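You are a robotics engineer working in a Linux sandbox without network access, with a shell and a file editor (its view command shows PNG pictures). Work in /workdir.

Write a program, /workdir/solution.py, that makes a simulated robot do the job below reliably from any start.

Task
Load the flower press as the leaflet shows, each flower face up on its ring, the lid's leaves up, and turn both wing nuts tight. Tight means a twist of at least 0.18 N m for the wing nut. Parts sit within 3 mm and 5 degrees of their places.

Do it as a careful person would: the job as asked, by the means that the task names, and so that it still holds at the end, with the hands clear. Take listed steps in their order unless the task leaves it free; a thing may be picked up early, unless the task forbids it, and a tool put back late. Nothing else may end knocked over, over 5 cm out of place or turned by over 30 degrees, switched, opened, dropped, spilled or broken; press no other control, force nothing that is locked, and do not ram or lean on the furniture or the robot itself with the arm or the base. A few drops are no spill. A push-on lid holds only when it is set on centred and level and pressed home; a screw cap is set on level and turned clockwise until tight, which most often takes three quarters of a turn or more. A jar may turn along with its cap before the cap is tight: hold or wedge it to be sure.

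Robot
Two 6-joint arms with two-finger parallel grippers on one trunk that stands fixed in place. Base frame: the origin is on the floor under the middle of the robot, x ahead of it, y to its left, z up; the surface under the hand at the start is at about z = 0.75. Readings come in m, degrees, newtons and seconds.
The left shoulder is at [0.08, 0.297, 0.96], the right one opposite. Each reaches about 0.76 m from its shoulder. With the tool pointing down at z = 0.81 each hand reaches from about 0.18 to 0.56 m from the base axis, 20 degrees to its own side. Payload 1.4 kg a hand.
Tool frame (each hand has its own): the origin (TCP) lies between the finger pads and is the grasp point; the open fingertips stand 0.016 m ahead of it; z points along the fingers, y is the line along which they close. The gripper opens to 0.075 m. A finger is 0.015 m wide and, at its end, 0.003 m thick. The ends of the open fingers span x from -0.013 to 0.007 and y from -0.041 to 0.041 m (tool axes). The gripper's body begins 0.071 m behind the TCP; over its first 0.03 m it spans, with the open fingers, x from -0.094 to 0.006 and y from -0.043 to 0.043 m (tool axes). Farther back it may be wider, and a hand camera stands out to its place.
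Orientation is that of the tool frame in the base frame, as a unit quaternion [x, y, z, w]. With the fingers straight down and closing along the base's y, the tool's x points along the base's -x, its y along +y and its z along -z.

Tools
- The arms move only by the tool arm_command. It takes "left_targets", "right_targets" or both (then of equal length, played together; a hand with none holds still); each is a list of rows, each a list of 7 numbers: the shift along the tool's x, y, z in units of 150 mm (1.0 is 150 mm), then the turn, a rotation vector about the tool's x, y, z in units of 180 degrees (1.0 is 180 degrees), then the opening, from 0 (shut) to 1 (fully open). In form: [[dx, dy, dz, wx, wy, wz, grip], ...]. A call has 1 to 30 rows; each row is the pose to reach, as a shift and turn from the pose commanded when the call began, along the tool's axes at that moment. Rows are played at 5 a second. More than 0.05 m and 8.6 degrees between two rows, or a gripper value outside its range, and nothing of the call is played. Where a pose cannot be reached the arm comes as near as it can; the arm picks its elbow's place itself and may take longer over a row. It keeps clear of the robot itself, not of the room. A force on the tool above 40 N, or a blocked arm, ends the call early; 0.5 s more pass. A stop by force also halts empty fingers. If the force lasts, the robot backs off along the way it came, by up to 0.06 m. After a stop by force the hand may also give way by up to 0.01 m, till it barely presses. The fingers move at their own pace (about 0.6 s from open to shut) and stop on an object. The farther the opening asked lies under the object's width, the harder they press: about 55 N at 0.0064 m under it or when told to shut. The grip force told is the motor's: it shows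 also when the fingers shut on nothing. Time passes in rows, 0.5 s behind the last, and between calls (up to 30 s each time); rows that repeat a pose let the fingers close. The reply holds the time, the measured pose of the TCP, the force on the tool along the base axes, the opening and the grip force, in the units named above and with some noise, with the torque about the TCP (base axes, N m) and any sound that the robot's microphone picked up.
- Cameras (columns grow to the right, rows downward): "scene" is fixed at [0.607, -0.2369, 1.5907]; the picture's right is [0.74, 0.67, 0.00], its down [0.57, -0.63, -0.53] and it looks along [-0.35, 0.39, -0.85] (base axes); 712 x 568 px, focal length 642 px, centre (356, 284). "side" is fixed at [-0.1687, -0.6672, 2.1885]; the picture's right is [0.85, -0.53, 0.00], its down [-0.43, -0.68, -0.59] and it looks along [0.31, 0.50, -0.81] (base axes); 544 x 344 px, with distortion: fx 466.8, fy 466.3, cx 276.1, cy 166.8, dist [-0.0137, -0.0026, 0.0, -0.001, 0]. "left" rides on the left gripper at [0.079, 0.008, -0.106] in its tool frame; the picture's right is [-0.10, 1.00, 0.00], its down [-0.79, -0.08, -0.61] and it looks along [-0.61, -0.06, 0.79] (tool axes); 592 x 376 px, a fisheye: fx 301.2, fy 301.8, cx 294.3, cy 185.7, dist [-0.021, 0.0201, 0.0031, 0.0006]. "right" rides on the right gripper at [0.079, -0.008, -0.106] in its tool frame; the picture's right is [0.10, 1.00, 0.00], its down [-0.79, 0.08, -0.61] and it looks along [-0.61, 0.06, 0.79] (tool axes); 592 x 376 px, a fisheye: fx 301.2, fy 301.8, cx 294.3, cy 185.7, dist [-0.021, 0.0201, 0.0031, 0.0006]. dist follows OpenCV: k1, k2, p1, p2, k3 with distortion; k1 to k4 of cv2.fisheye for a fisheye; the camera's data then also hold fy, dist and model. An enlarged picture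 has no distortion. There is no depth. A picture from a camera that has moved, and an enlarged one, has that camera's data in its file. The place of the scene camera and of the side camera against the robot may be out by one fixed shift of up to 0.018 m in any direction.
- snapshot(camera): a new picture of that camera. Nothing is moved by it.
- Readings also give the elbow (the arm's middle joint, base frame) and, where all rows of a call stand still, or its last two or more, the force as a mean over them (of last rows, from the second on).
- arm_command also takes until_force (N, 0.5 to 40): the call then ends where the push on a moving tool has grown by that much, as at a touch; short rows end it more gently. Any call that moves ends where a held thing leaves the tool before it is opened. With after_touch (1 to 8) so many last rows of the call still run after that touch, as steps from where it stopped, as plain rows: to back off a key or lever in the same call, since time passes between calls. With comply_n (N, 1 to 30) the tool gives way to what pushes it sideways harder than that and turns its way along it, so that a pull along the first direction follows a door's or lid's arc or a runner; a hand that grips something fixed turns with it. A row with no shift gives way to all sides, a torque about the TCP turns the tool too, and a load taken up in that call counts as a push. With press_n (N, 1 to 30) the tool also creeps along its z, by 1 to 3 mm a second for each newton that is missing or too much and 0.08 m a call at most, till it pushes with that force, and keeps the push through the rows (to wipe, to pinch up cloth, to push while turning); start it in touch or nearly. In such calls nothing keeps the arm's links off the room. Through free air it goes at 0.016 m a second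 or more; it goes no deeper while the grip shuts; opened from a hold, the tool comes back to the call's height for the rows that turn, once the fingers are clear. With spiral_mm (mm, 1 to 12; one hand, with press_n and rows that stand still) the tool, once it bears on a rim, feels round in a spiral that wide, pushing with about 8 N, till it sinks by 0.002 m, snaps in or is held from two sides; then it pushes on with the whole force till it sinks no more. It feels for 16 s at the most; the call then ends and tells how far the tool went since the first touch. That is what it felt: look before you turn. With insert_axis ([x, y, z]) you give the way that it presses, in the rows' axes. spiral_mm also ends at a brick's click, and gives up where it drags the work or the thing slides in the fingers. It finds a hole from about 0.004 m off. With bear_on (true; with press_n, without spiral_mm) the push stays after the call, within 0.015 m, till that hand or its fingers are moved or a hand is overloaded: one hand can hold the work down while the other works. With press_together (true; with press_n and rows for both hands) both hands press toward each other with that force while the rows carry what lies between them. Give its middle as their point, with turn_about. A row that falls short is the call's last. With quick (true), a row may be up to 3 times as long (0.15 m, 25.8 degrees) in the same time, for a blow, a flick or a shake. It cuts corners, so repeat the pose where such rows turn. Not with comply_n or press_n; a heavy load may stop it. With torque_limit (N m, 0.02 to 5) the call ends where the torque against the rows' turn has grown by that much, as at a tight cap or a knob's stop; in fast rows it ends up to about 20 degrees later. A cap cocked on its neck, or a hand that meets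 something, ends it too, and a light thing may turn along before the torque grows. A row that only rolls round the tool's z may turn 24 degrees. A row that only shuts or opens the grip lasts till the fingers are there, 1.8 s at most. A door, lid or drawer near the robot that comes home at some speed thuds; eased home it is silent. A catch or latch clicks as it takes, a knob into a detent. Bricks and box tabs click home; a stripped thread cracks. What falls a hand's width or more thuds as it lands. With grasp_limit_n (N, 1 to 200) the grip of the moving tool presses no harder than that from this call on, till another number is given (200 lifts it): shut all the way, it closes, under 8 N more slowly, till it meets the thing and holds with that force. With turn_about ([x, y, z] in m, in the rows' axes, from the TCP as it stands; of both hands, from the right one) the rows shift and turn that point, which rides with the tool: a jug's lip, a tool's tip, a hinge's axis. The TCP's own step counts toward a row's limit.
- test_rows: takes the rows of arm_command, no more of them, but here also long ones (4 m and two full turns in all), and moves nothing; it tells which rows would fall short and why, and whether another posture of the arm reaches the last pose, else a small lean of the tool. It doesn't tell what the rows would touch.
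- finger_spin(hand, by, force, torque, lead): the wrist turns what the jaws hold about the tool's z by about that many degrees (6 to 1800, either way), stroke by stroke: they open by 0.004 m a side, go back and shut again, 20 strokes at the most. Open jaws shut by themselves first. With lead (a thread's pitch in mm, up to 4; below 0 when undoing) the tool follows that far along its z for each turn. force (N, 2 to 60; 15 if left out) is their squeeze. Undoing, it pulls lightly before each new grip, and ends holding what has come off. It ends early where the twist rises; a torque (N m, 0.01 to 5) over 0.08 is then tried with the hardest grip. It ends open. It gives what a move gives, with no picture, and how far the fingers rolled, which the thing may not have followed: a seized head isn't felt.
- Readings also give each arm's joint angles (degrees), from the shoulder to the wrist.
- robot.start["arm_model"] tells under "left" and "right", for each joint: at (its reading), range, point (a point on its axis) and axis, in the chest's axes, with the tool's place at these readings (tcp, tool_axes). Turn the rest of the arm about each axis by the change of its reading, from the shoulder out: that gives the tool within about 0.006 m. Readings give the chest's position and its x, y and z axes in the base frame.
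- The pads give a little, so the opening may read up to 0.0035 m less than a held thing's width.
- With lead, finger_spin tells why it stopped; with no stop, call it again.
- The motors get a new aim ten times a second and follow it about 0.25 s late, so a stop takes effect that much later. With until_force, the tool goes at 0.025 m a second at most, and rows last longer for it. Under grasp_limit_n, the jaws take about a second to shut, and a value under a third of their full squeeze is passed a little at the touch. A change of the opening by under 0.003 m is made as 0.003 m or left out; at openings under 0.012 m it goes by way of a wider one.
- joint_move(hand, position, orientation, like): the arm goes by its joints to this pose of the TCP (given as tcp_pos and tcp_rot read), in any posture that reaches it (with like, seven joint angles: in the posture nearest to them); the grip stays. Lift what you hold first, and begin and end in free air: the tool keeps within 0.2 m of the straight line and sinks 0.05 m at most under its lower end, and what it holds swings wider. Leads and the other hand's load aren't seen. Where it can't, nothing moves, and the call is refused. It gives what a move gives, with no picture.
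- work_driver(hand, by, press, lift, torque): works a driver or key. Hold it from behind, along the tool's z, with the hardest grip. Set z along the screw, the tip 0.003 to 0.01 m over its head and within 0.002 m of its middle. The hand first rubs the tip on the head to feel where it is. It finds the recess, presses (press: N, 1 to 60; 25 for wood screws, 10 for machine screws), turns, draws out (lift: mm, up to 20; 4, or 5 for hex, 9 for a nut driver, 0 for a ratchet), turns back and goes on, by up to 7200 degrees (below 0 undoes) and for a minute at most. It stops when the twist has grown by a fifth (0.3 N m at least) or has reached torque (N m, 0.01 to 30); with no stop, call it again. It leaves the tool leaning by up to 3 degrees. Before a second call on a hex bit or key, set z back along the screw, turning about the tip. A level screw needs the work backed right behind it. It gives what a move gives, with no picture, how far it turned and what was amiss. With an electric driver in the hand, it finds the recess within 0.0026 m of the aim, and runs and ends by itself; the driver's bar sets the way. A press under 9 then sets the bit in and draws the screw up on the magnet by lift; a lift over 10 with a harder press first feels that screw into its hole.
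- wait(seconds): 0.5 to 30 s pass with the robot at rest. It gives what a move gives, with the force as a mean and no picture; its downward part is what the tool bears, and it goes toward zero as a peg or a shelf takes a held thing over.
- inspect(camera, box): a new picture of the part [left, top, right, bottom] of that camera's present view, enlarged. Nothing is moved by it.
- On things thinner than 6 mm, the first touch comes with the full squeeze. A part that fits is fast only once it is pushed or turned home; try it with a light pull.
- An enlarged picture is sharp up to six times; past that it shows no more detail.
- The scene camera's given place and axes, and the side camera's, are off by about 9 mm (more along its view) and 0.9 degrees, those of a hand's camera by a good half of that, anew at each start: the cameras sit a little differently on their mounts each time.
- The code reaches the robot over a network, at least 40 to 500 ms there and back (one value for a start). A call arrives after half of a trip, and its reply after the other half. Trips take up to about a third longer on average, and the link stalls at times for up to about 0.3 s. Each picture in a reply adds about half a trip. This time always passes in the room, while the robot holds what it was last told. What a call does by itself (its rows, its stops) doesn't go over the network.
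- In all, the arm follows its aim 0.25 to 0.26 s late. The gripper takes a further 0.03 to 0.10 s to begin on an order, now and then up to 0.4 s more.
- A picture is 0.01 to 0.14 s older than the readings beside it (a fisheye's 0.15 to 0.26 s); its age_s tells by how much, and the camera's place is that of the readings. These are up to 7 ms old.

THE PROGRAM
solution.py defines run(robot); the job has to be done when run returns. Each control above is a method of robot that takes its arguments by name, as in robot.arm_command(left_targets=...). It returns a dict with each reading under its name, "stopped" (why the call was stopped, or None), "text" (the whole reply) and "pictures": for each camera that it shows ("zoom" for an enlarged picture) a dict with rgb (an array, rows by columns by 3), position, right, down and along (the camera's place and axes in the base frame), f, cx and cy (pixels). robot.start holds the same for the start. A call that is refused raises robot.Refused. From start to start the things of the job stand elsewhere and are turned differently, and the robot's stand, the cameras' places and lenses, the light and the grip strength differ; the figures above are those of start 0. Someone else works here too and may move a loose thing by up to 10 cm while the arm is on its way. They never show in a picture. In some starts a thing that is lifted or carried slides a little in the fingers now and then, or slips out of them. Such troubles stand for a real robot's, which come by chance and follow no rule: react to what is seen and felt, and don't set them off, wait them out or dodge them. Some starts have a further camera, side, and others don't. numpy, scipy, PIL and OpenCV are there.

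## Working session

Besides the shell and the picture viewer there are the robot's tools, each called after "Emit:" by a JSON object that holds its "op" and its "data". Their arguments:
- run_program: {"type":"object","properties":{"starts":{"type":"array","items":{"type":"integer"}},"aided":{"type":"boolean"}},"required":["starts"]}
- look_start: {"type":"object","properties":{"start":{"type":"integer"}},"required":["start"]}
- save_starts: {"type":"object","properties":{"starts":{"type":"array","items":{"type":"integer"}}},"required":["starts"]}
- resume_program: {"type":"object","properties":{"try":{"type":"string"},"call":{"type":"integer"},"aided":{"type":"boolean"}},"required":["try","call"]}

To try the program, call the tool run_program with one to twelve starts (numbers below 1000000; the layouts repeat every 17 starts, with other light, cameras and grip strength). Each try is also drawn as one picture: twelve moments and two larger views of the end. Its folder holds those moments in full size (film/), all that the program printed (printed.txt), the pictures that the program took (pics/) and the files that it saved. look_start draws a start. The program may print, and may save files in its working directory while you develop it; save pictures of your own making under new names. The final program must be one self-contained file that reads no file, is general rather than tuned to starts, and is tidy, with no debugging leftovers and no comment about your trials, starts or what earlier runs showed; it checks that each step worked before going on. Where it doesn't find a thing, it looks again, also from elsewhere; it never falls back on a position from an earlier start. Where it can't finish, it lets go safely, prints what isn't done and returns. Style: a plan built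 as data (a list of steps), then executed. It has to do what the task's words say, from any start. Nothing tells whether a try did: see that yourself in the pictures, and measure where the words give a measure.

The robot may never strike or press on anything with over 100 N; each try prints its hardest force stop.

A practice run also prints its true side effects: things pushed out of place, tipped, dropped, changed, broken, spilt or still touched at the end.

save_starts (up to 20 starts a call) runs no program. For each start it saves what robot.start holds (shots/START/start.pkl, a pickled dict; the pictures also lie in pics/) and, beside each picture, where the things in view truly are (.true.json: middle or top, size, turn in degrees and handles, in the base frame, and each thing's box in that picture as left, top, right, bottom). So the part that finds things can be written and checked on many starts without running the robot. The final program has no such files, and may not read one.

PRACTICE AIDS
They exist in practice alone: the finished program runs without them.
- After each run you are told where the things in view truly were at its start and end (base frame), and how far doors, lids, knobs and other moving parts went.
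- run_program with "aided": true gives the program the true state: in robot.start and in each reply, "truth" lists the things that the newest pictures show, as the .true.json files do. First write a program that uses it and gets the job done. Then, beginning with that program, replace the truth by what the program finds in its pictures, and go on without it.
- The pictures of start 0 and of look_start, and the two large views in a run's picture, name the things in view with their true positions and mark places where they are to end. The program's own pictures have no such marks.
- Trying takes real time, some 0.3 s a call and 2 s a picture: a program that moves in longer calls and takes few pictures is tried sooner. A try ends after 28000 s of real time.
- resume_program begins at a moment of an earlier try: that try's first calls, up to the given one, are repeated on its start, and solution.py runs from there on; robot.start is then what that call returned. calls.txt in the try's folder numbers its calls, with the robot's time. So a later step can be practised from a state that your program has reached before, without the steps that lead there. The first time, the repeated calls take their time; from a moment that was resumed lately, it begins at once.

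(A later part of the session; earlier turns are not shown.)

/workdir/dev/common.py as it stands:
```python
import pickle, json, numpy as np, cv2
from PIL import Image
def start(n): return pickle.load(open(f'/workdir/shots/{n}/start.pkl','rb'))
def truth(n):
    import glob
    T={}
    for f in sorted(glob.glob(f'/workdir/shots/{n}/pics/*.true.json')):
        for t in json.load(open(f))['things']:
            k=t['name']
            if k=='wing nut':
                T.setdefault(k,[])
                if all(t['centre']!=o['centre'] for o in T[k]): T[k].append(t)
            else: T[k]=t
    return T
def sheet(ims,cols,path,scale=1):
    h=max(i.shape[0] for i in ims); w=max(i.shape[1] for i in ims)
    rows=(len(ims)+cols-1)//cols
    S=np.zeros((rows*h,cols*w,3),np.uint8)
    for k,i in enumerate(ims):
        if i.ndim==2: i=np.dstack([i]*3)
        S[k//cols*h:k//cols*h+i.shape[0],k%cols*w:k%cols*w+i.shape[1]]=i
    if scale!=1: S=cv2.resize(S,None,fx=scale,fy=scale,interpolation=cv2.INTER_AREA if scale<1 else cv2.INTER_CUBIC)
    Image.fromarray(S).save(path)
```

View /workdir/v/s0.png

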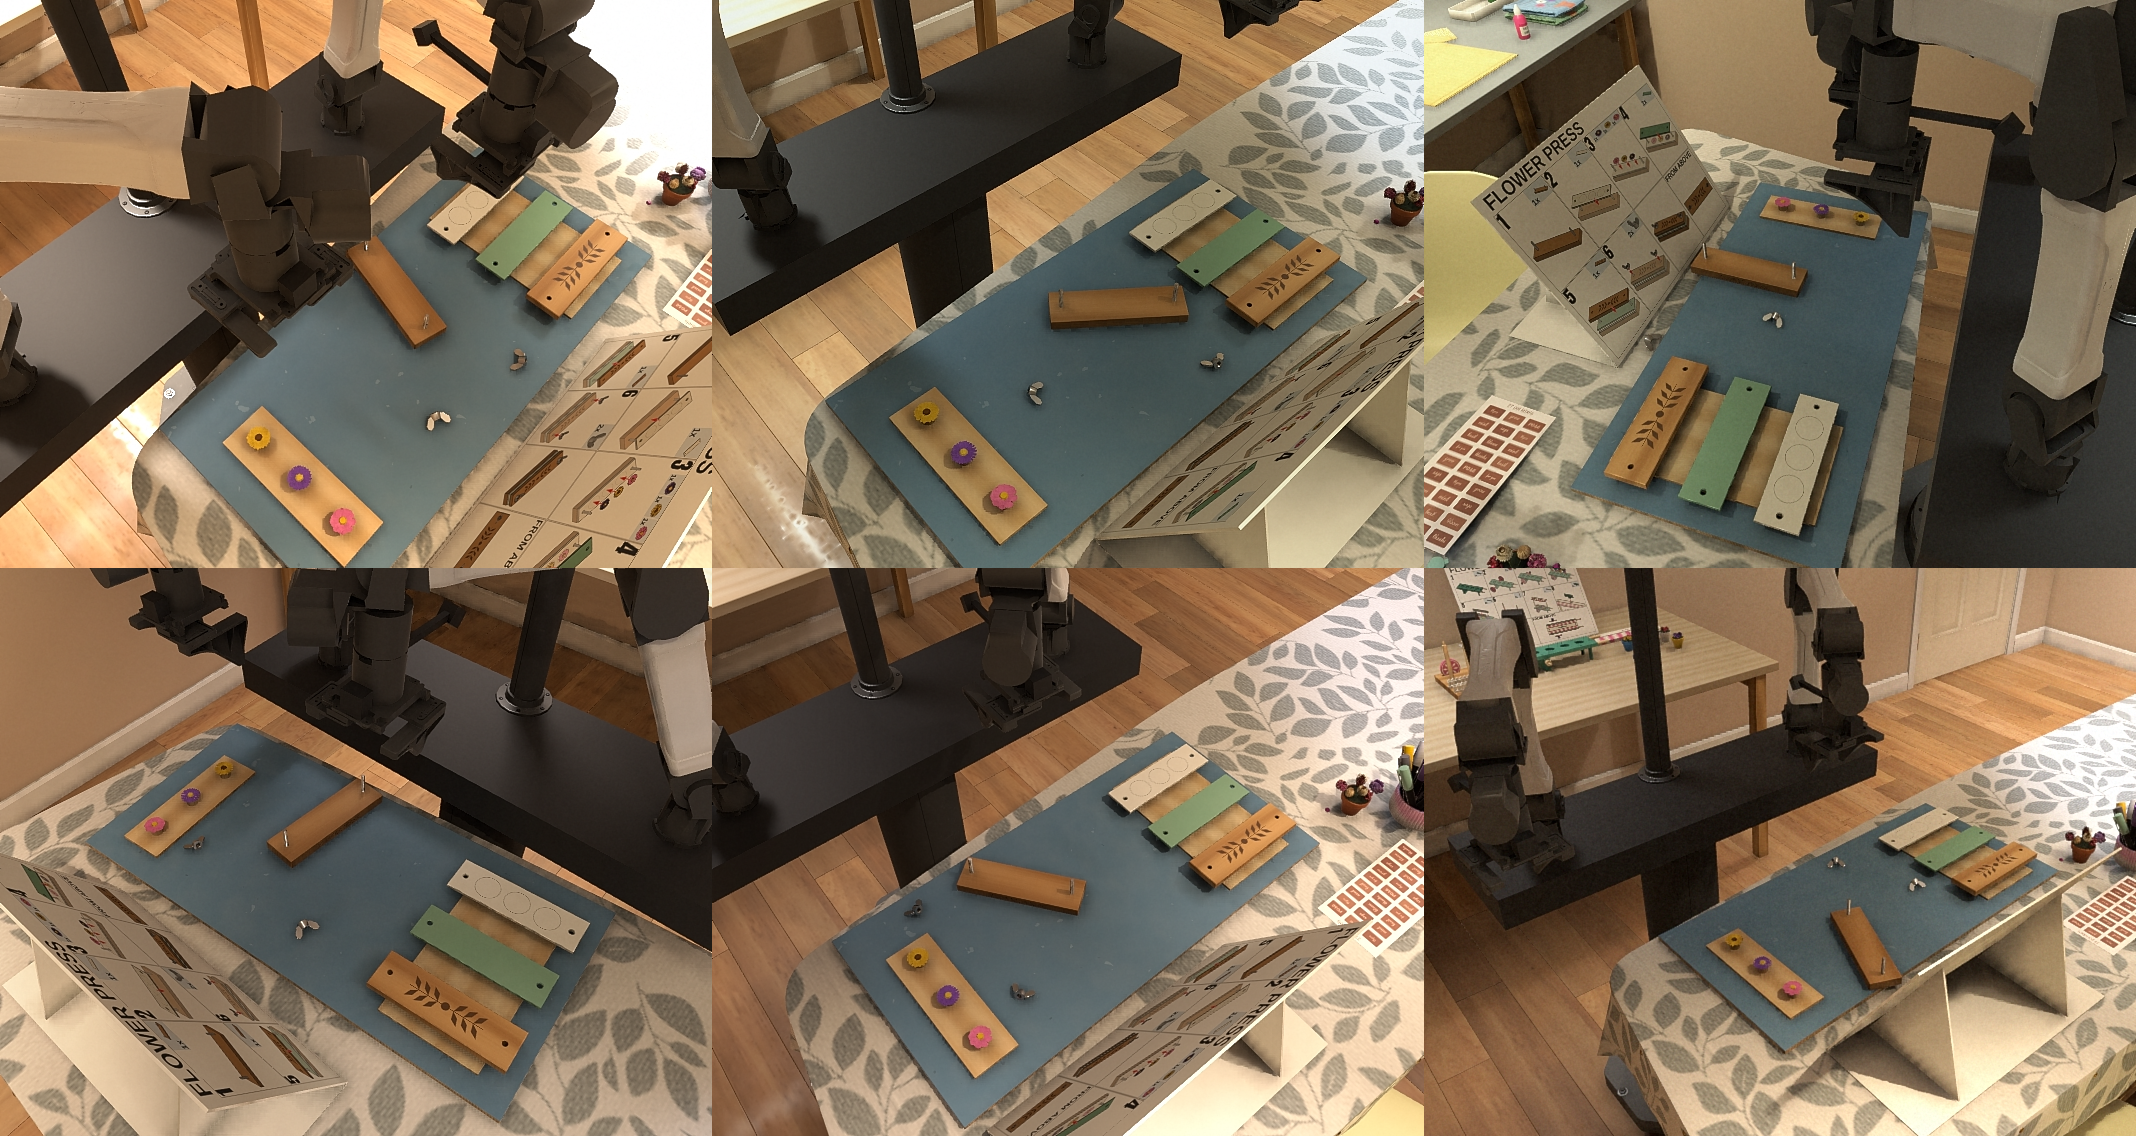

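View /workdir/v/s1.png

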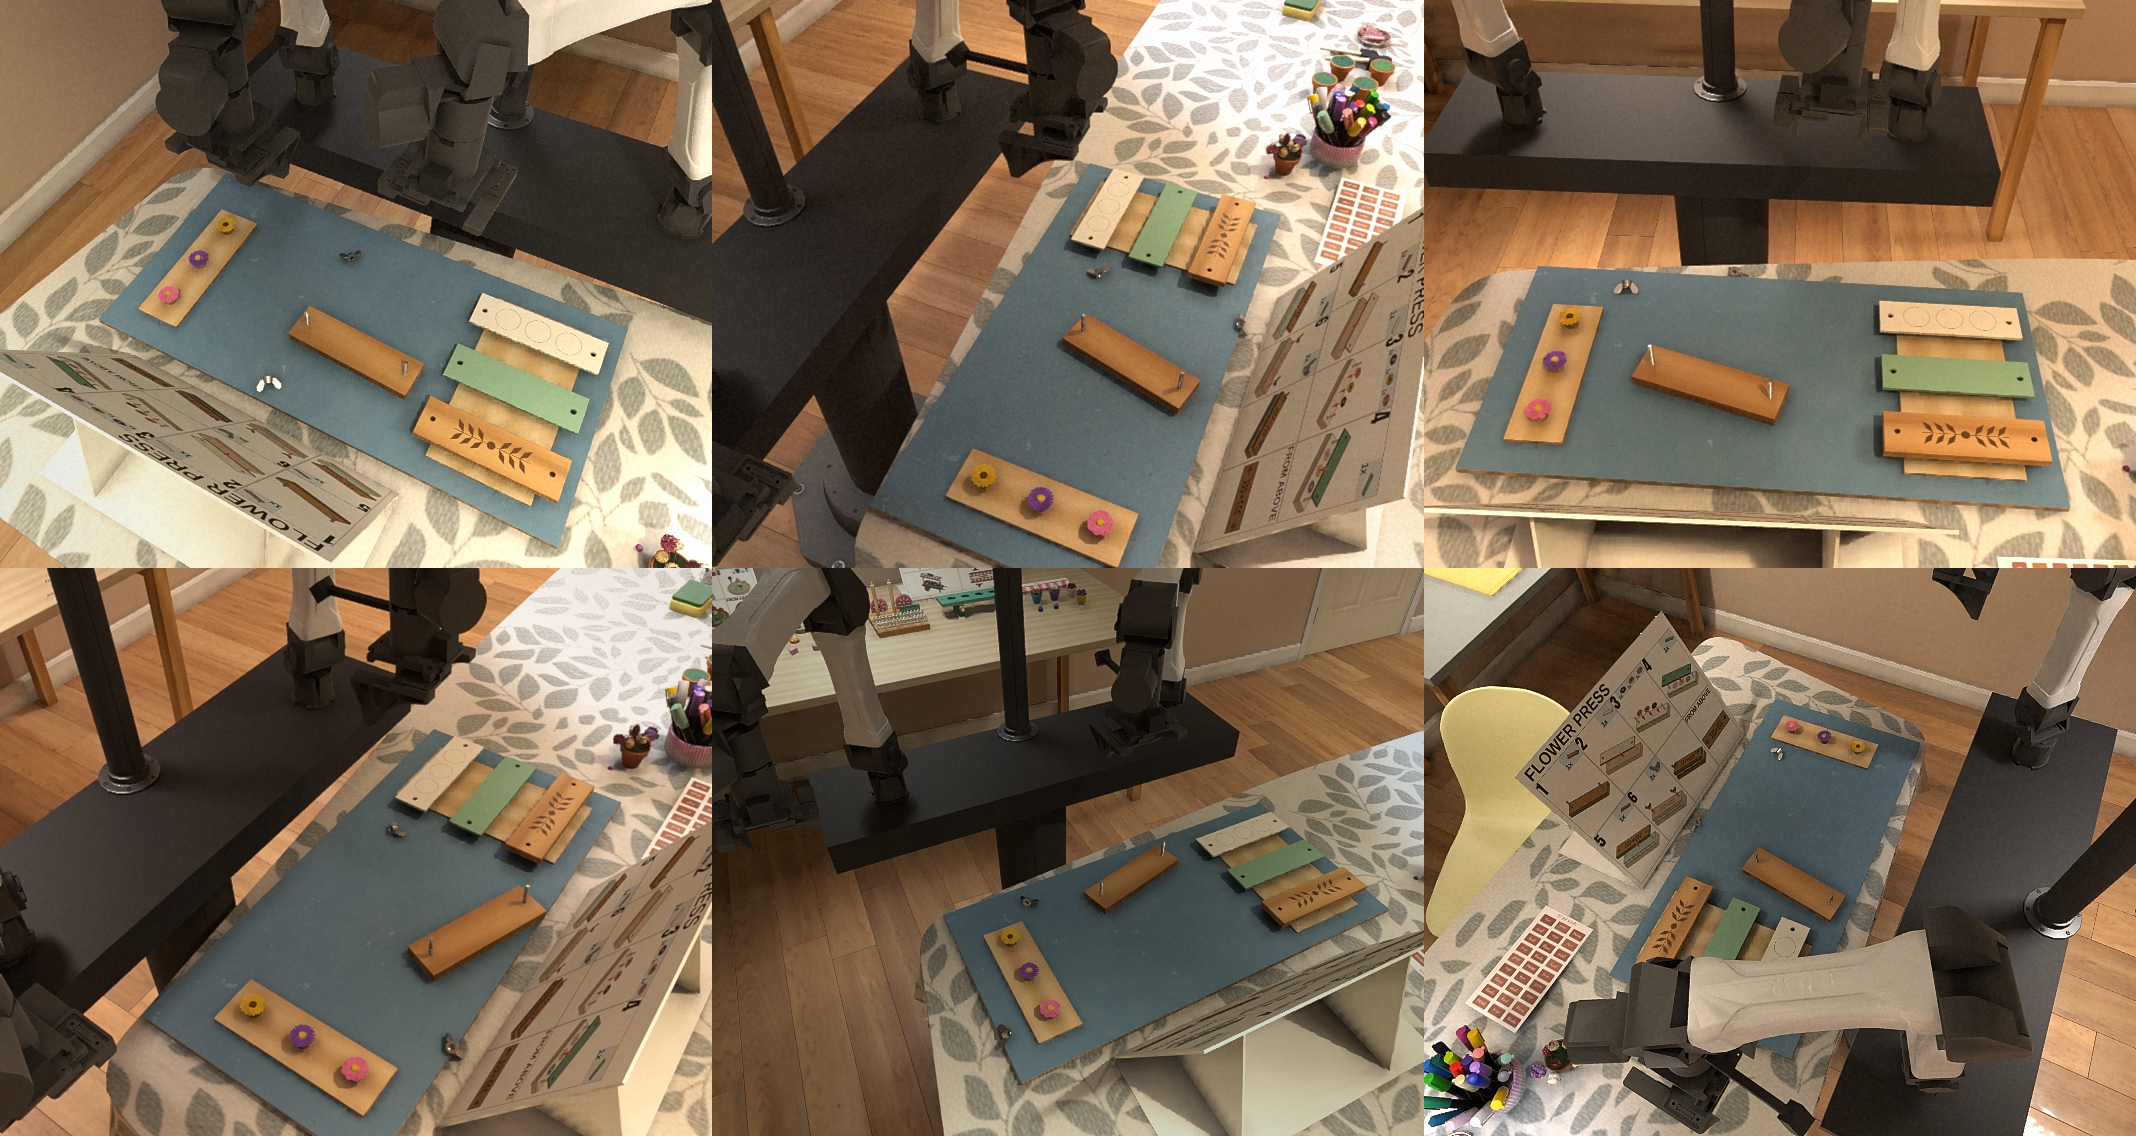

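View /workdir/v/s2.png

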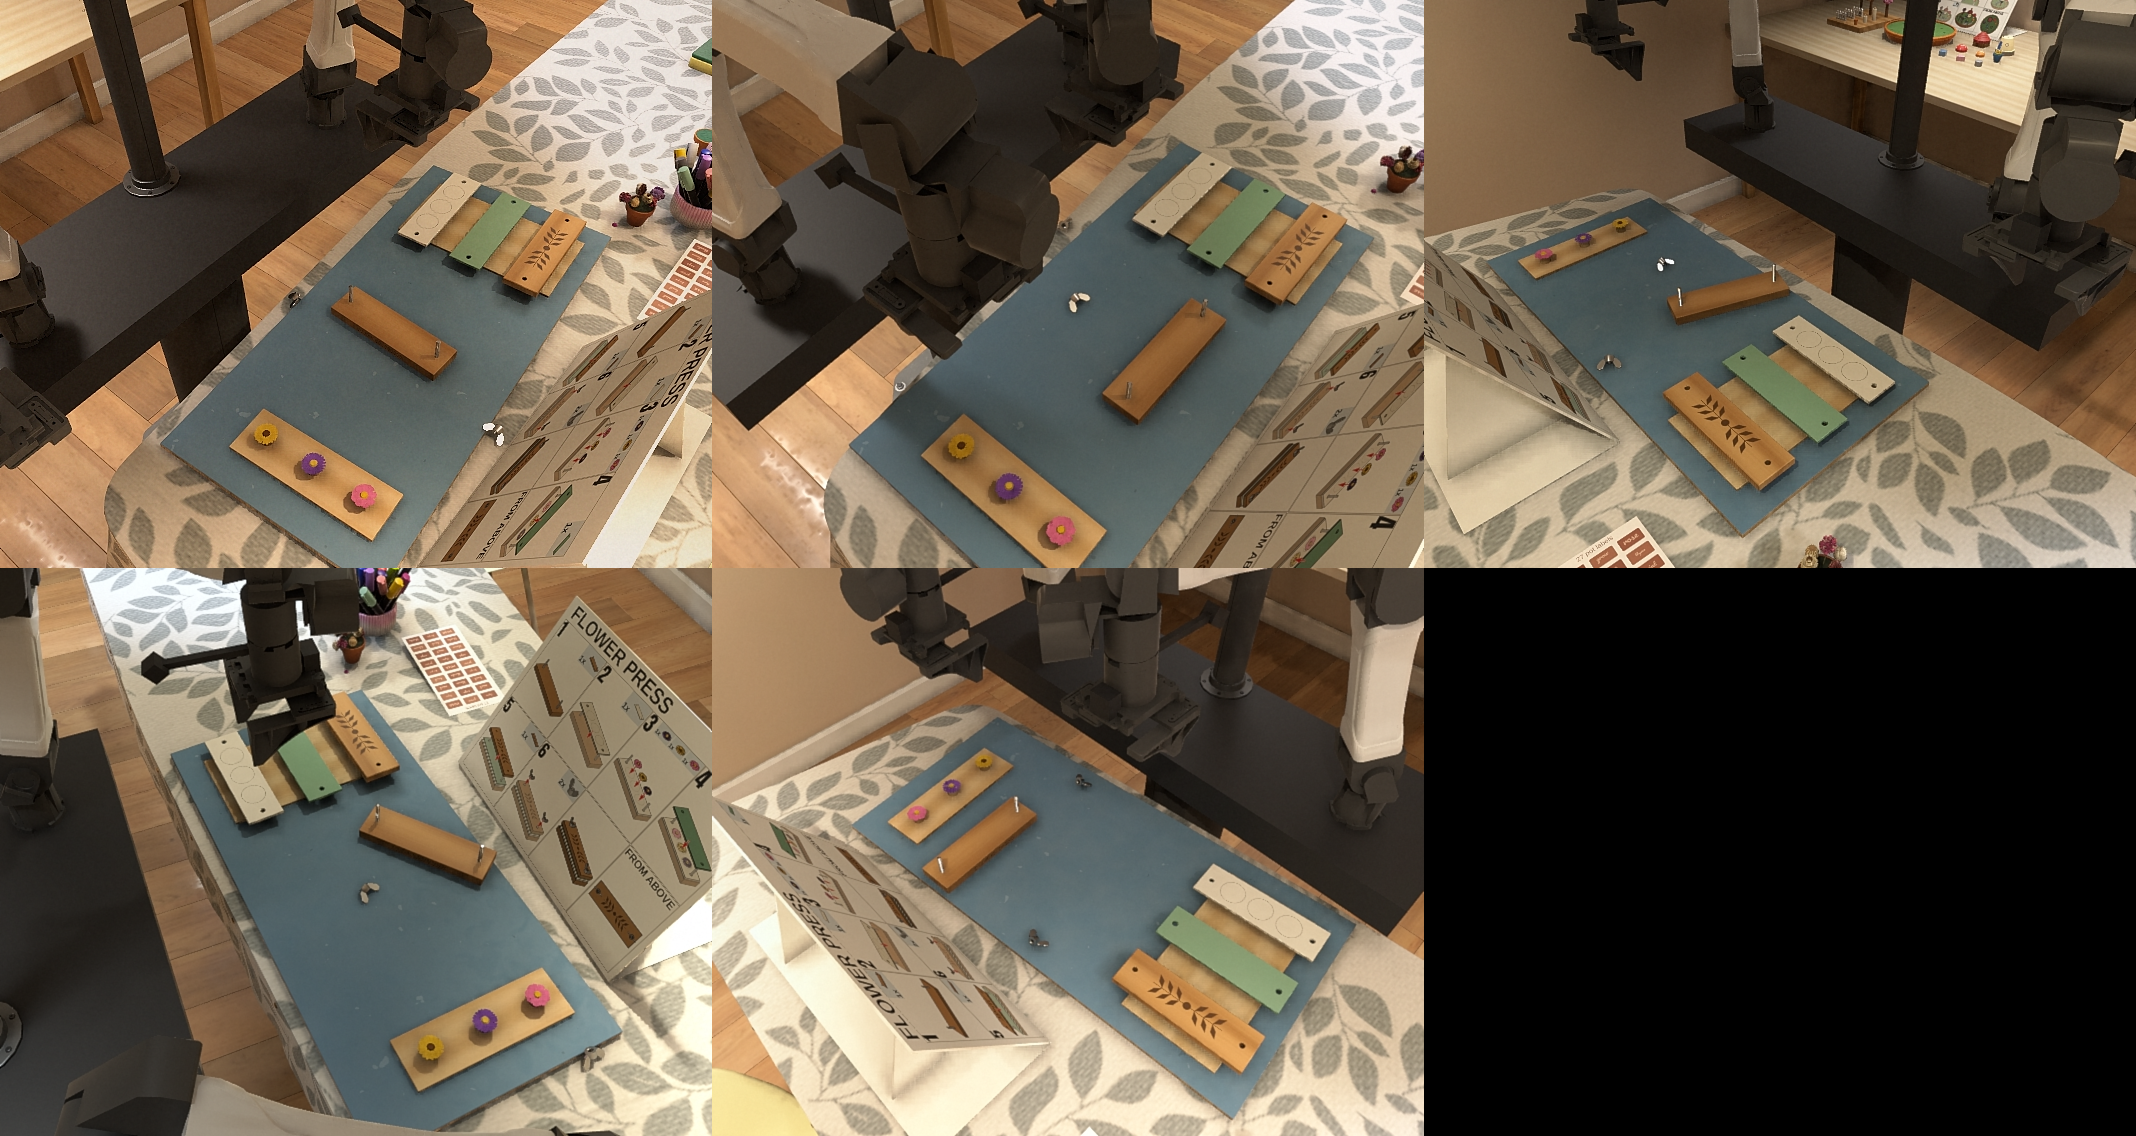

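```bash
cd /workdir/dev; python3 -c "
from common import *
for n in range(17):
    s=start(n);T=truth(n)
    f=lambda t:'%.3f,%.3f,%.3f y%d'%(*t['centre'],t['yaw'])
    print(n,'side' in s['pictures'],'base',f(T['press base']),'| green',f(T['green blotting pad']),'| aster',f(T['purple aster']),'| nuts',[f(u)+' t%d'%u['tilt'] for u in T['wing nut']],'| leaf',T.get('flower press leaflet',{}).get('centre'))
"
```

```text
0 True base 0.292,0.161,0.784 y164 | green 0.381,0.372,0.777 y-91 | aster 0.388,-0.134,0.781 y-91 | nuts ['0.466,0.047,0.764 y68 t112', '0.496,0.192,0.764 y-67 t112'] | leaf [0.665, 0.1, 0.883]
1 True base 0.450,-0.007,0.784 y-128 | green 0.486,0.196,0.777 y-90 | aster 0.497,-0.309,0.781 y-90 | nuts ['0.601,0.022,0.764 y-103 t112', '0.480,-0.185,0.764 y135 t112'] | leaf None
2 True base 0.508,0.015,0.784 y-180 | green 0.413,0.330,0.777 y-89 | aster 0.438,-0.175,0.781 y-89 | nuts ['0.596,0.199,0.755 y88 t112', '0.432,0.104,0.764 y165 t112'] | leaf None
3 True base 0.291,-0.123,0.784 y175 | green 0.339,0.190,0.777 y-85 | aster 0.396,-0.312,0.781 y-85 | nuts ['0.451,-0.017,0.764 y165 t112', '0.449,-0.244,0.764 y-9 t112'] | leaf [0.665, -0.05, 0.883]
4 True base 0.401,-0.023,0.784 y37 | green 0.468,0.292,0.777 y-89 | aster 0.491,-0.213,0.781 y-89 | nuts ['0.333,-0.172,0.764 y-73 t112', '0.542,-0.128,0.764 y-152 t112'] | leaf None
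5 True base 0.547,0.033,0.784 y-22 | green 0.454,0.369,0.777 y-88 | aster 0.484,-0.135,0.781 y-88 | nuts ['0.479,0.231,0.764 y78 t112', '0.332,0.161,0.764 y60 t112'] | leaf None
6 True base 0.417,-0.038,0.784 y87 | green 0.372,0.180,0.777 y-90 | aster 0.390,-0.324,0.781 y-90 | nuts ['0.268,-0.124,0.764 y-51 t112', '0.515,-0.121,0.764 y127 t112'] | leaf [0.659, -0.108, 0.883]
7 True base 0.510,0.006,0.784 y166 | green 0.470,0.275,0.777 y-90 | aster 0.485,-0.230,0.781 y-90 | nuts ['0.635,0.135,0.762 y125 t136', '0.408,0.149,0.764 y-145 t112'] | leaf None
8 True base 0.501,0.034,0.784 y73 | green 0.481,0.342,0.777 y-91 | aster 0.483,-0.164,0.781 y-91 | nuts ['0.336,-0.101,0.764 y93 t112', '0.288,0.051,0.758 y-119 t133'] | leaf None
9 True base 0.479,0.096,0.784 y-112 | green 0.373,0.341,0.777 y-90 | aster 0.388,-0.164,0.781 y-90 | nuts ['0.536,-0.067,0.762 y159 t136', '0.282,0.202,0.764 y154 t112'] | leaf [0.665, 0.05, 0.883]
10 True base 0.374,0.049,0.784 y106 | green 0.465,0.301,0.777 y-89 | aster 0.491,-0.204,0.781 y-89 | nuts ['0.567,-0.276,0.764 y-20 t120', '0.341,-0.142,0.764 y-132 t112'] | leaf None
11 True base 0.365,0.085,0.784 y-8 | green 0.418,0.252,0.777 y-88 | aster 0.448,-0.253,0.781 y-88 | nuts ['0.597,0.043,0.759 y94 t148', '0.524,-0.182,0.764 y152 t112'] | leaf None
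12 True base 0.393,0.052,0.784 y-2 | green 0.395,0.317,0.777 y-86 | aster 0.449,-0.186,0.781 y-86 | nuts ['0.234,0.014,0.760 y-41 t123', '0.595,0.006,0.757 y-7 t90'] | leaf None
13 True base 0.469,-0.033,0.784 y89 | green 0.419,0.219,0.777 y-90 | aster 0.434,-0.286,0.781 y-90 | nuts ['0.209,0.070,0.754 y60 t123', '0.323,-0.033,0.764 y86 t112'] | leaf None
14 True base 0.395,0.028,0.784 y-17 | green 0.471,0.243,0.777 y-88 | aster 0.500,-0.261,0.781 y-88 | nuts ['0.423,-0.120,0.764 y-170 t112', '0.614,0.036,0.764 y148 t112'] | leaf None
15 True base 0.547,0.121,0.784 y-50 | green 0.437,0.345,0.777 y-86 | aster 0.490,-0.157,0.781 y-86 | nuts ['0.593,-0.239,0.759 y13 t141', '0.438,0.079,0.764 y32 t112'] | leaf None
16 True base 0.430,-0.089,0.784 y-176 | green 0.330,0.295,0.777 y-84 | aster 0.394,-0.206,0.781 y-84 | nuts ['0.484,0.093,0.764 y-91 t112', '0.223,-0.074,0.764 y-96 t112'] | leaf [0.665, 0.0, 0.883]
```

```bash
cd /workdir; cat > solution.py <<'E'
import numpy as np, pickle
def run(robot):
    print([m for m in dir(robot) if not m.startswith('__')])
    out={}
    for name,box in [('a',[40,60,320,370]),('b',[70,90,190,220]),('c',[150,70,300,220]),('d',[60,200,220,350]),('e',[170,150,320,300]),('nut',[325,295,375,335]),('base',[260,230,400,310]),('fl',[330,185,470,245]),('pads',[170,350,430,560])]:
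        r=robot.inspect(camera='scene',box=box)
        print(name,r['text'])
        print({k:(v.shape if k=='rgb' else v) for k,v in r['pictures']['zoom'].items()}, r.keys())
E
```

```text
(no output)
```

Emit:
{"op": "run_program", "data": {"starts": [2]}}

```text
start 2: the program ran to its end; ended at 4 s after 9 calls; force stops 0; side effects: none; picture: runs/002_start2/film.png
truly, at the start (base frame, m): press base middle [0.508, 0.015, 0.784], turned -180.0 degrees; white blotting pad middle [0.318, 0.328, 0.777], turned -89.0 degrees; green blotting pad middle [0.413, 0.33, 0.777], turned -89.0 degrees; press lid middle [0.508, 0.332, 0.781], turned -89.0 degrees; pink cosmos middle [0.513, -0.173, 0.781], turned -89.0 degrees; yellow daisy middle [0.363, -0.176, 0.781], turned -89.0 degrees; purple aster middle [0.438, -0.175, 0.781], turned -89.0 degrees; wing nut middle [0.596, 0.199, 0.755], turned 88.0 degrees; wing nut middle [0.432, 0.104, 0.764], turned 165.0 degrees; drying stand middle [0.438, -0.175, 0.769], turned -89.0 degrees; blue project board middle [0.412, 0.095, 0.754], turned -89.0 degrees; slatted rest middle [0.413, 0.33, 0.767], turned -89.0 degrees
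truly, at the end (base frame, m): press base middle [0.508, 0.015, 0.784], turned -180.0 degrees; white blotting pad middle [0.318, 0.328, 0.777], turned -89.0 degrees; green blotting pad middle [0.413, 0.33, 0.777], turned -89.0 degrees; press lid middle [0.508, 0.332, 0.781], turned -89.0 degrees; pink cosmos middle [0.513, -0.173, 0.781], turned -89.0 degrees; yellow daisy middle [0.363, -0.176, 0.781], turned -89.0 degrees; purple aster middle [0.438, -0.175, 0.781], turned -89.0 degrees; wing nut middle [0.596, 0.199, 0.755], turned 88.0 degrees; wing nut middle [0.432, 0.104, 0.764], turned 165.0 degrees; drying stand middle [0.438, -0.175, 0.769], turned -89.0 degrees; blue project board middle [0.412, 0.095, 0.754], turned -89.0 degrees; slatted rest middle [0.413, 0.33, 0.767], turned -89.0 degrees
68, 712, 3)} dict_keys(['stopped', 'text', '3.79 times; it has an f, cx and cy of its own', 'pictures'])
d 3.79 times; it has an f, cx and cy of its own
{'position': array([0.191 , 0.6939, 1.4471]), 'right': array([-0.9428, -0.3334,  0.    ]), 'down': array([-0.2307,  0.6525, -0.7218]), 'along': array([ 0.2406, -0.6805, -0.6921]), 'f': 2292.4, 'cx': 1173.9, 'cy': 318.1, 'age_s': 0.041, 'rgb': (568, 712, 3)} dict_keys(['stopped', 'text', '3.79 times; it has an f, cx and cy of its own', 'pictures'])
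e 3.79 times; it has an f, cx and cy of its own
{'position': array([0.191 , 0.6939, 1.4471]), 'right': array([-0.9428, -0.3334,  0.    ]), 'down': array([-0.2307,  0.6525, -0.7218]), 'along': array([ 0.2406, -0.6805, -0.6921]), 'f': 2292.4, 'cx': 776.3, 'cy': 507.4, 'age_s': 0.043, 'rgb': (568, 712, 3)} dict_keys(['stopped', 'text', '3.79 times; it has an f, cx and cy of its own', 'pictures'])
nut 14.20 times; it has an f, cx and cy of its own
{'position': array([0.191 , 0.6939, 1.4471]), 'right': array([-0.9428, -0.3334,  0.    ]), 'down': array([-0.2307,  0.6525, -0.7218]), 'along': array([ 0.2406, -0.6805, -0.6921]), 'f': 8596.6, 'cx': 441.2, 'cy': -156.2, 'age_s': 0.021, 'rgb': (568, 712, 3)} dict_keys(['stopped', 'text', '14.20 times; it has an f, cx and cy of its own', 'pictures'])
base 5.09 times; it has an f, cx and cy of its own
{'position': array([0.191 , 0.6939, 1.4471]), 'right': array([-0.9428, -0.3334,  0.    ]), 'down': array([-0.2307,  0.6525, -0.7218]), 'along': array([ 0.2406, -0.6805, -0.6921]), 'f': 3078.9, 'cx': 488.2, 'cy': 355.2, 'age_s': 0.032, 'rgb': (568, 712, 3)} dict_keys(['stopped', 'text', '5.09 times; it has an f, cx and cy of its own', 'pictures'])
fl 5.09 times; it has an f, cx and cy of its own
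{'position': array([0.191 , 0.6939, 1.4471]), 'right': array([-0.9428, -0.3334,  0.    ]), 'down': array([-0.2307,  0.6525, -0.7218]), 'along': array([ 0.2406, -0.6805, -0.6921]), 'f': 3078.9, 'cx': 132.2, 'cy': 634.9, 'age_s': 0.03, 'rgb': (568, 712, 3)} dict_keys(['stopped', 'text', '5.09 times; it has an f, cx and cy of its own', 'pictures'])
pads 2.70 times; it has an f, cx and cy of its own
{'position': array([0.191 , 0.6939, 1.4471]), 'right': array([-0.9428, -0.3334,  0.    ]), 'down': array([-0.2307,  0.6525, -0.7218]), 'along': array([ 0.2406, -0.6805, -0.6921]), 'f': 1637.5, 'cx': 507.5, 'cy': -178.5, 'age_s': 0.022, 'rgb': (568, 712, 3)} dict_keys(['stopped', 'text', '2.70 times; it has an f, cx and cy of its own', 'pictures'])
```

```bash
cd /workdir; ls -R runs/002_start2; head -3 runs/002_start2/printed.txt; cat runs/002_start2/calls.txt; cd dev; python3 -c "
from common import *
import glob
fs=sorted(glob.glob('../runs/002_start2/pics/*zoom*.png'))
print(fs)
ims=[np.array(Image.open(f).convert('RGB')) for f in fs]
sheet(ims[:6],3,'../v/a.png');sheet(ims[6:],3,'../v/b.png')
"
```

```text
runs/002_start2:
calls.txt
film
film.png
pics
printed.txt
solution.py

runs/002_start2/film:
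00_0s.png
01_0s.png
02_0s.png
03_0s.png
04_0s.png
05_0s.png
06_4s.png
07_4s.png
08_4s.png
09_4s.png
10_4s.png
11_4s.png

runs/002_start2/pics:
000_left.json
000_left.png
000_right.json
000_right.png
000_scene.json
000_scene.png
000_side.json
000_side.png
001_zoom.json
001_zoom.png
002_zoom.json
002_zoom.png
003_zoom.json
003_zoom.png
004_zoom.json
004_zoom.png
005_zoom.json
005_zoom.png
006_zoom.json
006_zoom.png
007_zoom.json
007_zoom.png
008_zoom.json
008_zoom.png
009_zoom.json
009_zoom.png
['Refused', '_answer', '_n', 'start']
a 1.83 times; it has an f, cx and cy of its own
{'position': array([0.191 , 0.6939, 1.4471]), 'right': array([-0.9428, -0.3334,  0.    ]), 'down': array([-0.2307,  0.6525, -0.7218]), 'along': array([ 0.2406, -0.6805, -0.6921]), 'f': 1109.2, 'cx': 652.3, 'cy': 410.4, 'age_s': 0.03, 'rgb': (568, 712, 3)} dict_keys(['stopped', 'text', '1.83 times; it has an f, cx and cy of its own', 'pictures'])
1 0.2 s inspect
2 0.6 s inspect
3 1.0 s inspect
4 1.4 s inspect
5 1.8 s inspect
6 2.2 s inspect
7 2.6 s inspect
8 3.1 s inspect
9 3.5 s inspect
['../runs/002_start2/pics/001_zoom.png', '../runs/002_start2/pics/002_zoom.png', '../runs/002_start2/pics/003_zoom.png', '../runs/002_start2/pics/004_zoom.png', '../runs/002_start2/pics/005_zoom.png', '../runs/002_start2/pics/006_zoom.png', '../runs/002_start2/pics/007_zoom.png', '../runs/002_start2/pics/008_zoom.png', '../runs/002_start2/pics/009_zoom.png']
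```

View /workdir/v/a.png

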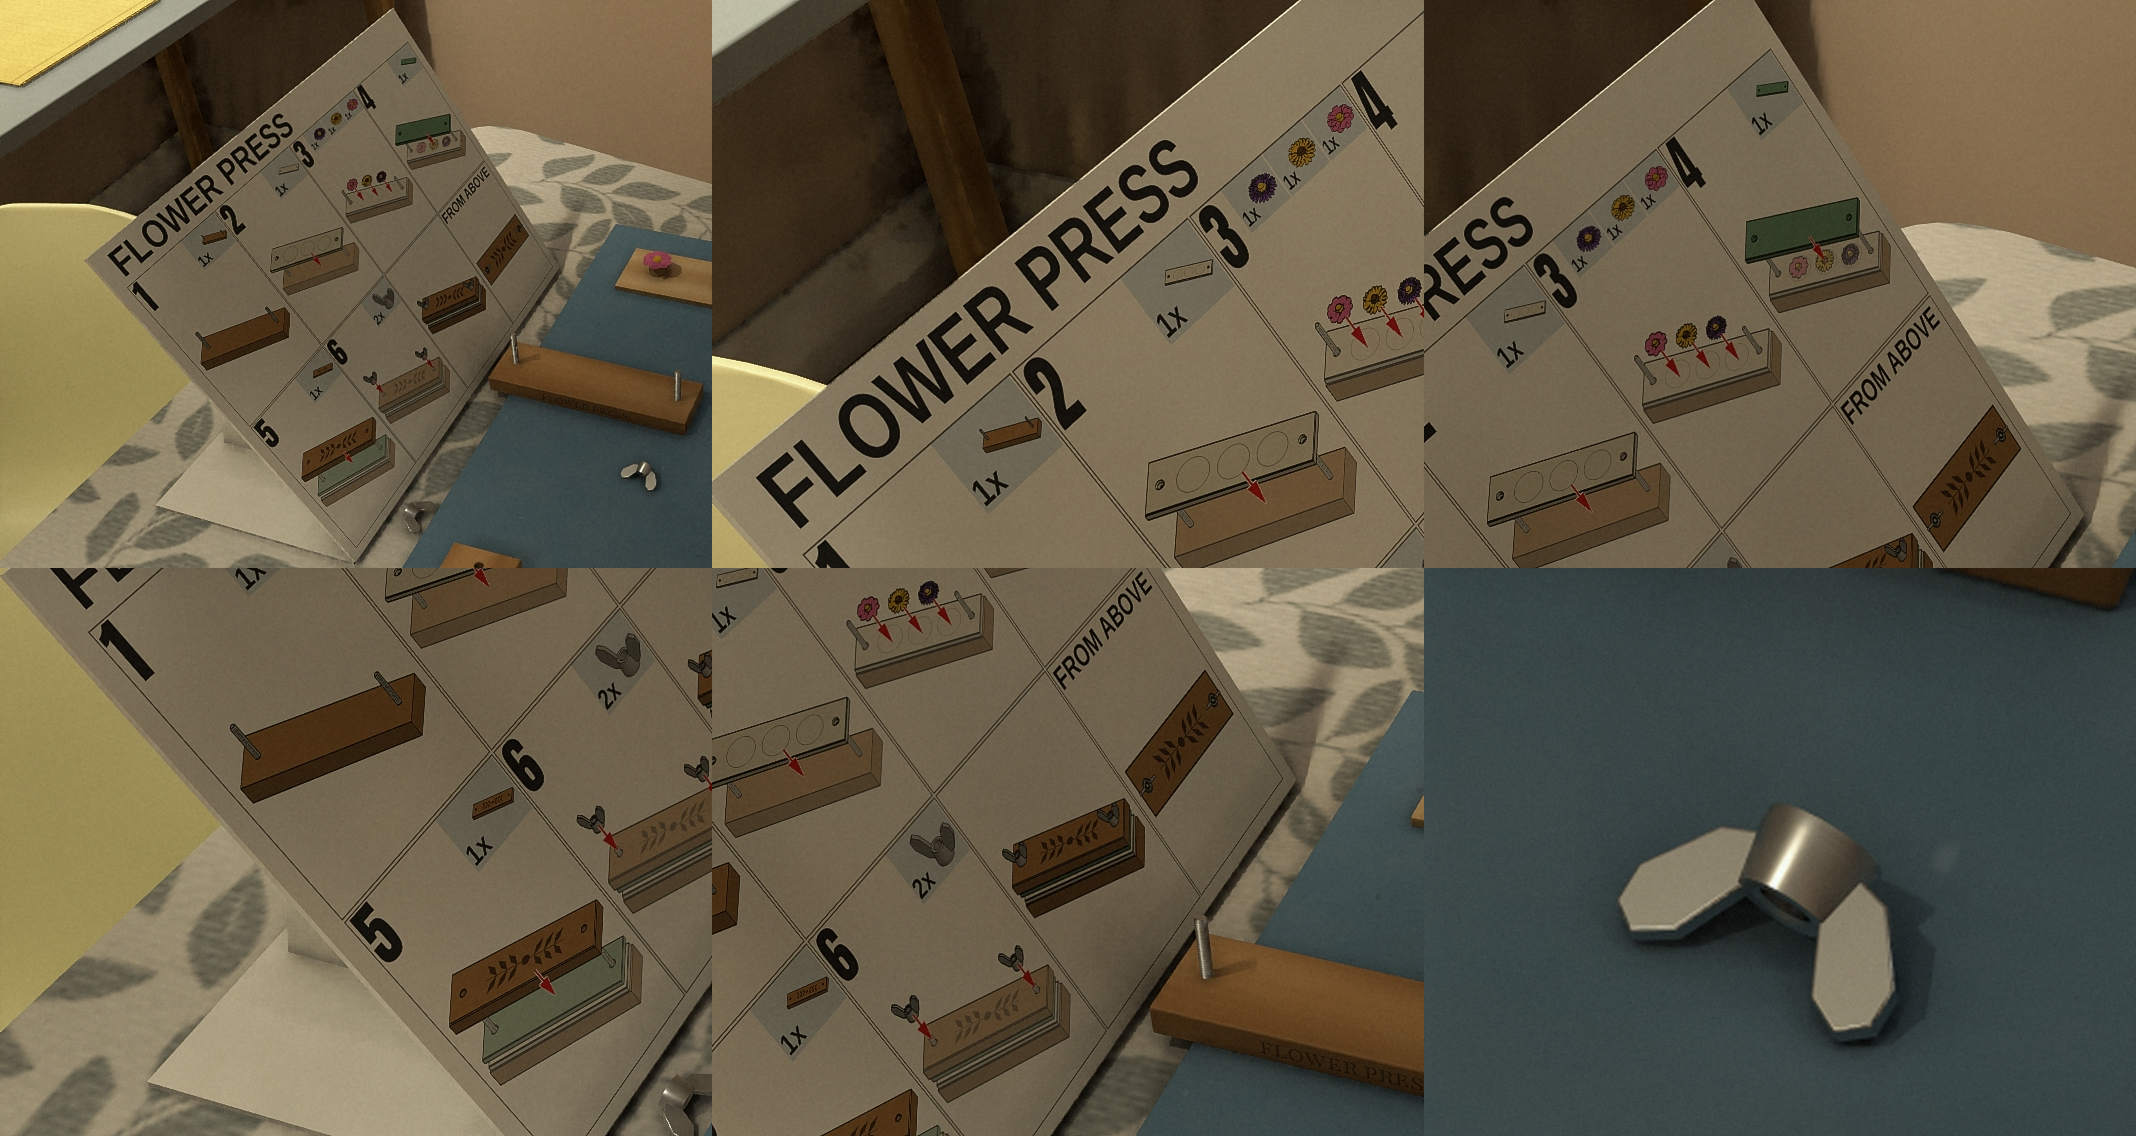

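View /workdir/v/b.png

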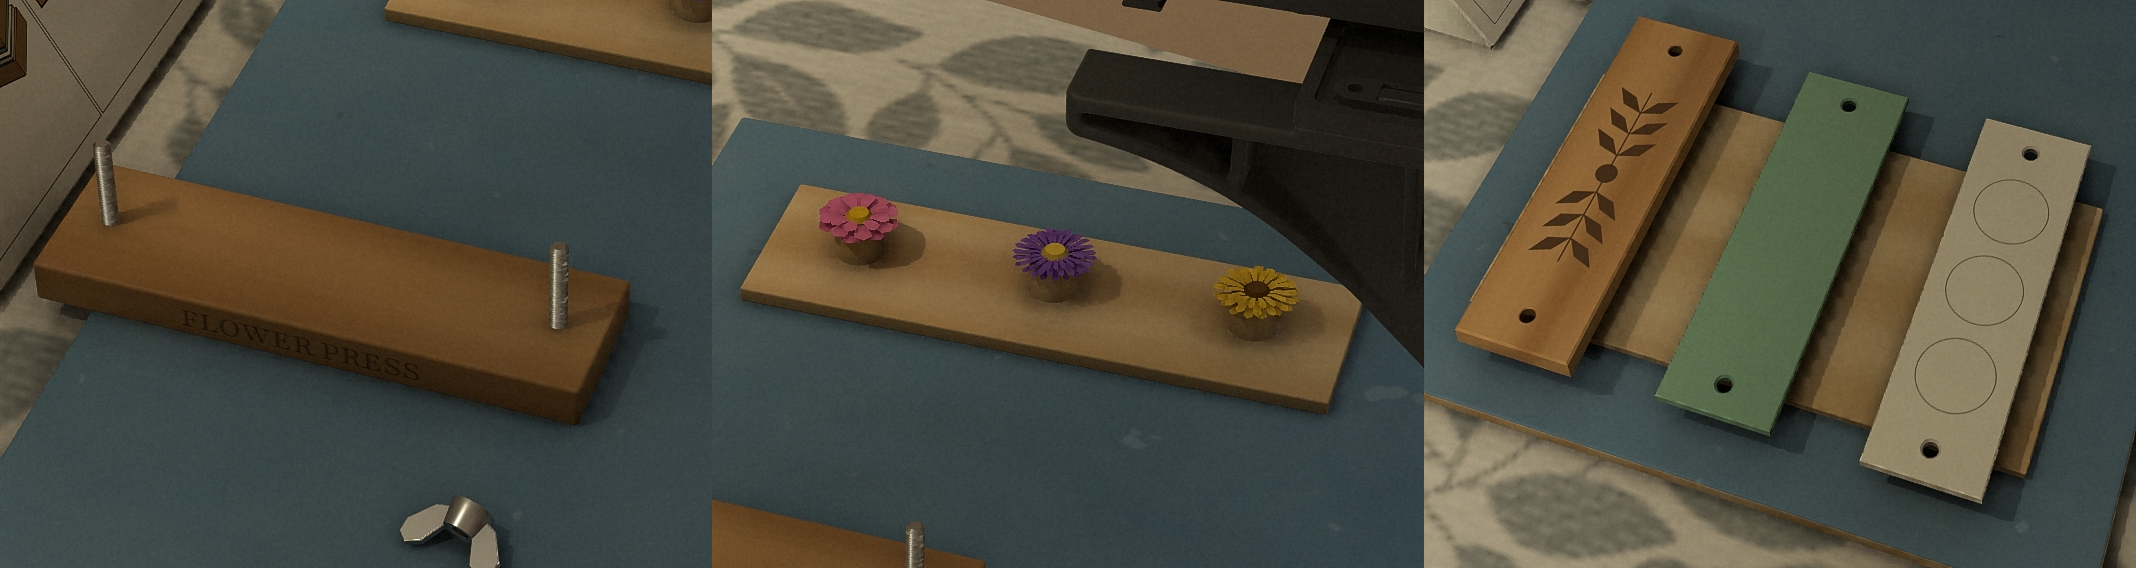

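View /workdir/runs/002_start2/film.png

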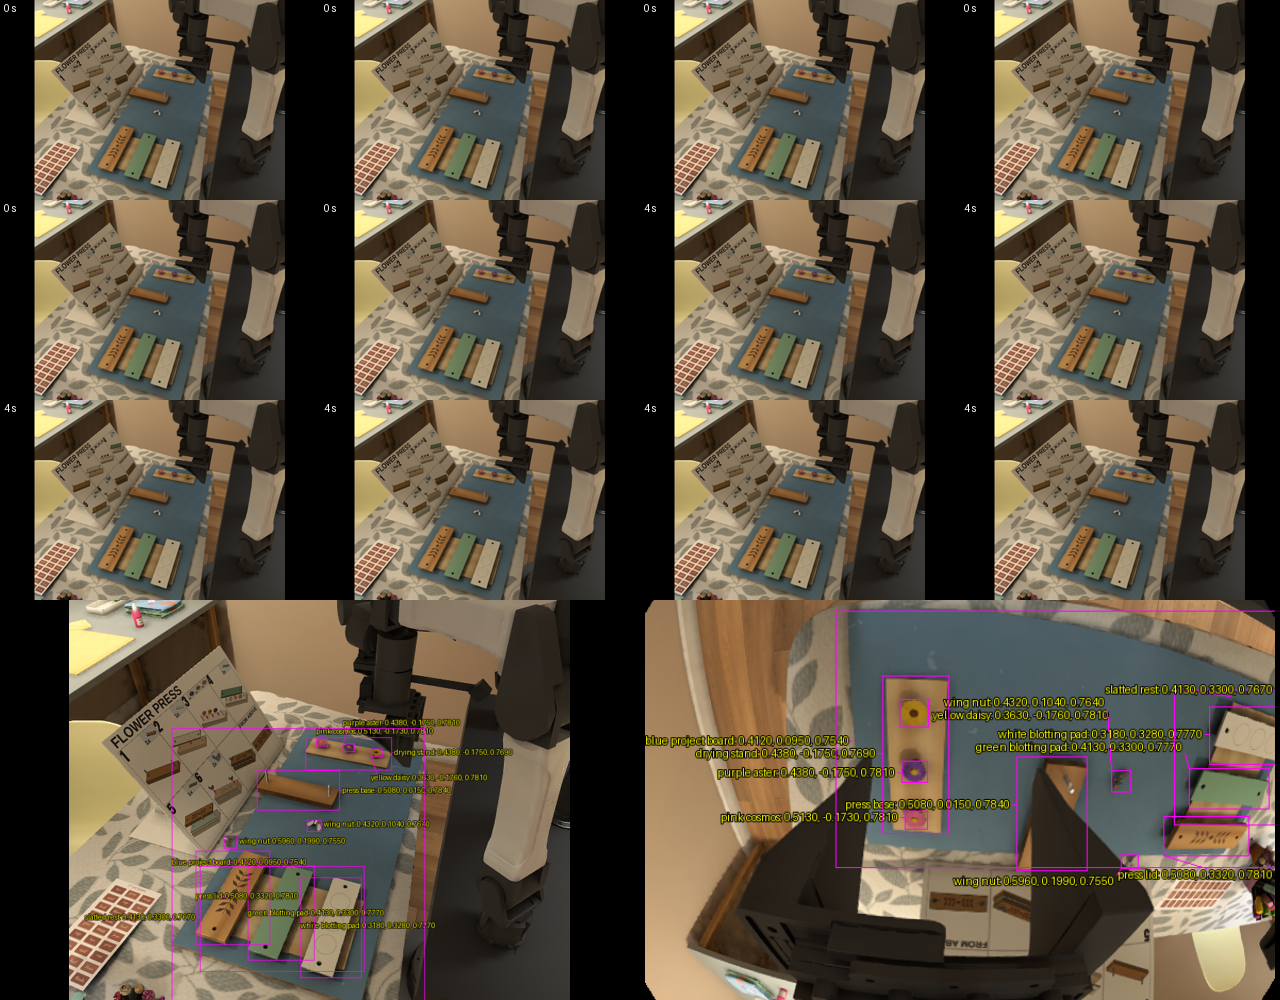

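```bash
cd /workdir; cat > solution.py <<'E'
import numpy as np, pickle, time, os
from scipy.spatial.transform import Rotation as Ro
def run(robot):
    print(os.getcwd(), os.path.exists('/workdir/dev/common.py'), os.cpu_count())
    print(robot.start.get('truth'))
    def show(n,r,t):
        print('==',n,'real %.2f'%(time.time()-t),list(r.get('pictures',{})),[k for k in r if k not in robot.start]); print(r['text'])
    t=time.time(); r=robot.arm_command(left_targets=[[0,0,0.3*i,0,0,0,1] for i in (1,2,3)]); show('down',r,t)
    t=time.time(); r=robot.wait(seconds=1); show('wait',r,t)
    t=time.time(); r=robot.snapshot(camera='left'); show('snap',r,t)
    t=time.time(); r=robot.inspect(camera='left',box=[150,50,450,250]); show('insp',r,t); print({k:v for k,v in r['pictures']['zoom'].items() if k!='rgb'}, r['pictures']['zoom']['rgb'].shape)
    t=time.time(); r=robot.inspect(camera='left',box=[0,0,592,376]); show('insp',r,t); print({k:v for k,v in r['pictures']['zoom'].items() if k!='rgb'})
    t=time.time(); r=robot.inspect(camera='left',box=[20,20,120,120]); show('insp',r,t); print({k:v for k,v in r['pictures']['zoom'].items() if k!='rgb'})
    t=time.time(); r=robot.test_rows(left_targets=[[0,0,0,0,0.4,0,1]]); show('test',r,t)
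    t=time.time(); r=robot.arm_command(left_targets=[[0,0,0,0,0,0,0]]); show('shut',r,t)
    t=time.time(); r=robot.inspect(camera='left',box=[150,50,450,250]); show('insp',r,t)
    t=time.time(); r=robot.joint_move(hand='right',position=[0.35,-0.13,0.87],orientation=[0,1,0,0]); show('jm',r,t)
    for k in range(6):
        t=time.time(); r=robot.arm_command(left_targets=[[0,1/150,0,0,0,0,0]]); print(r['left_tcp_pos'],r['left_tcp_rot'],time.time()-t)
    for k in range(6):
        t=time.time(); r=robot.arm_command(left_targets=[[0,-1/150,0,0,0,0,0]]); print(r['left_tcp_pos'],r['left_tcp_rot'],time.time()-t)
    print(r.get('truth'))
E
```

```text
(no output)
```

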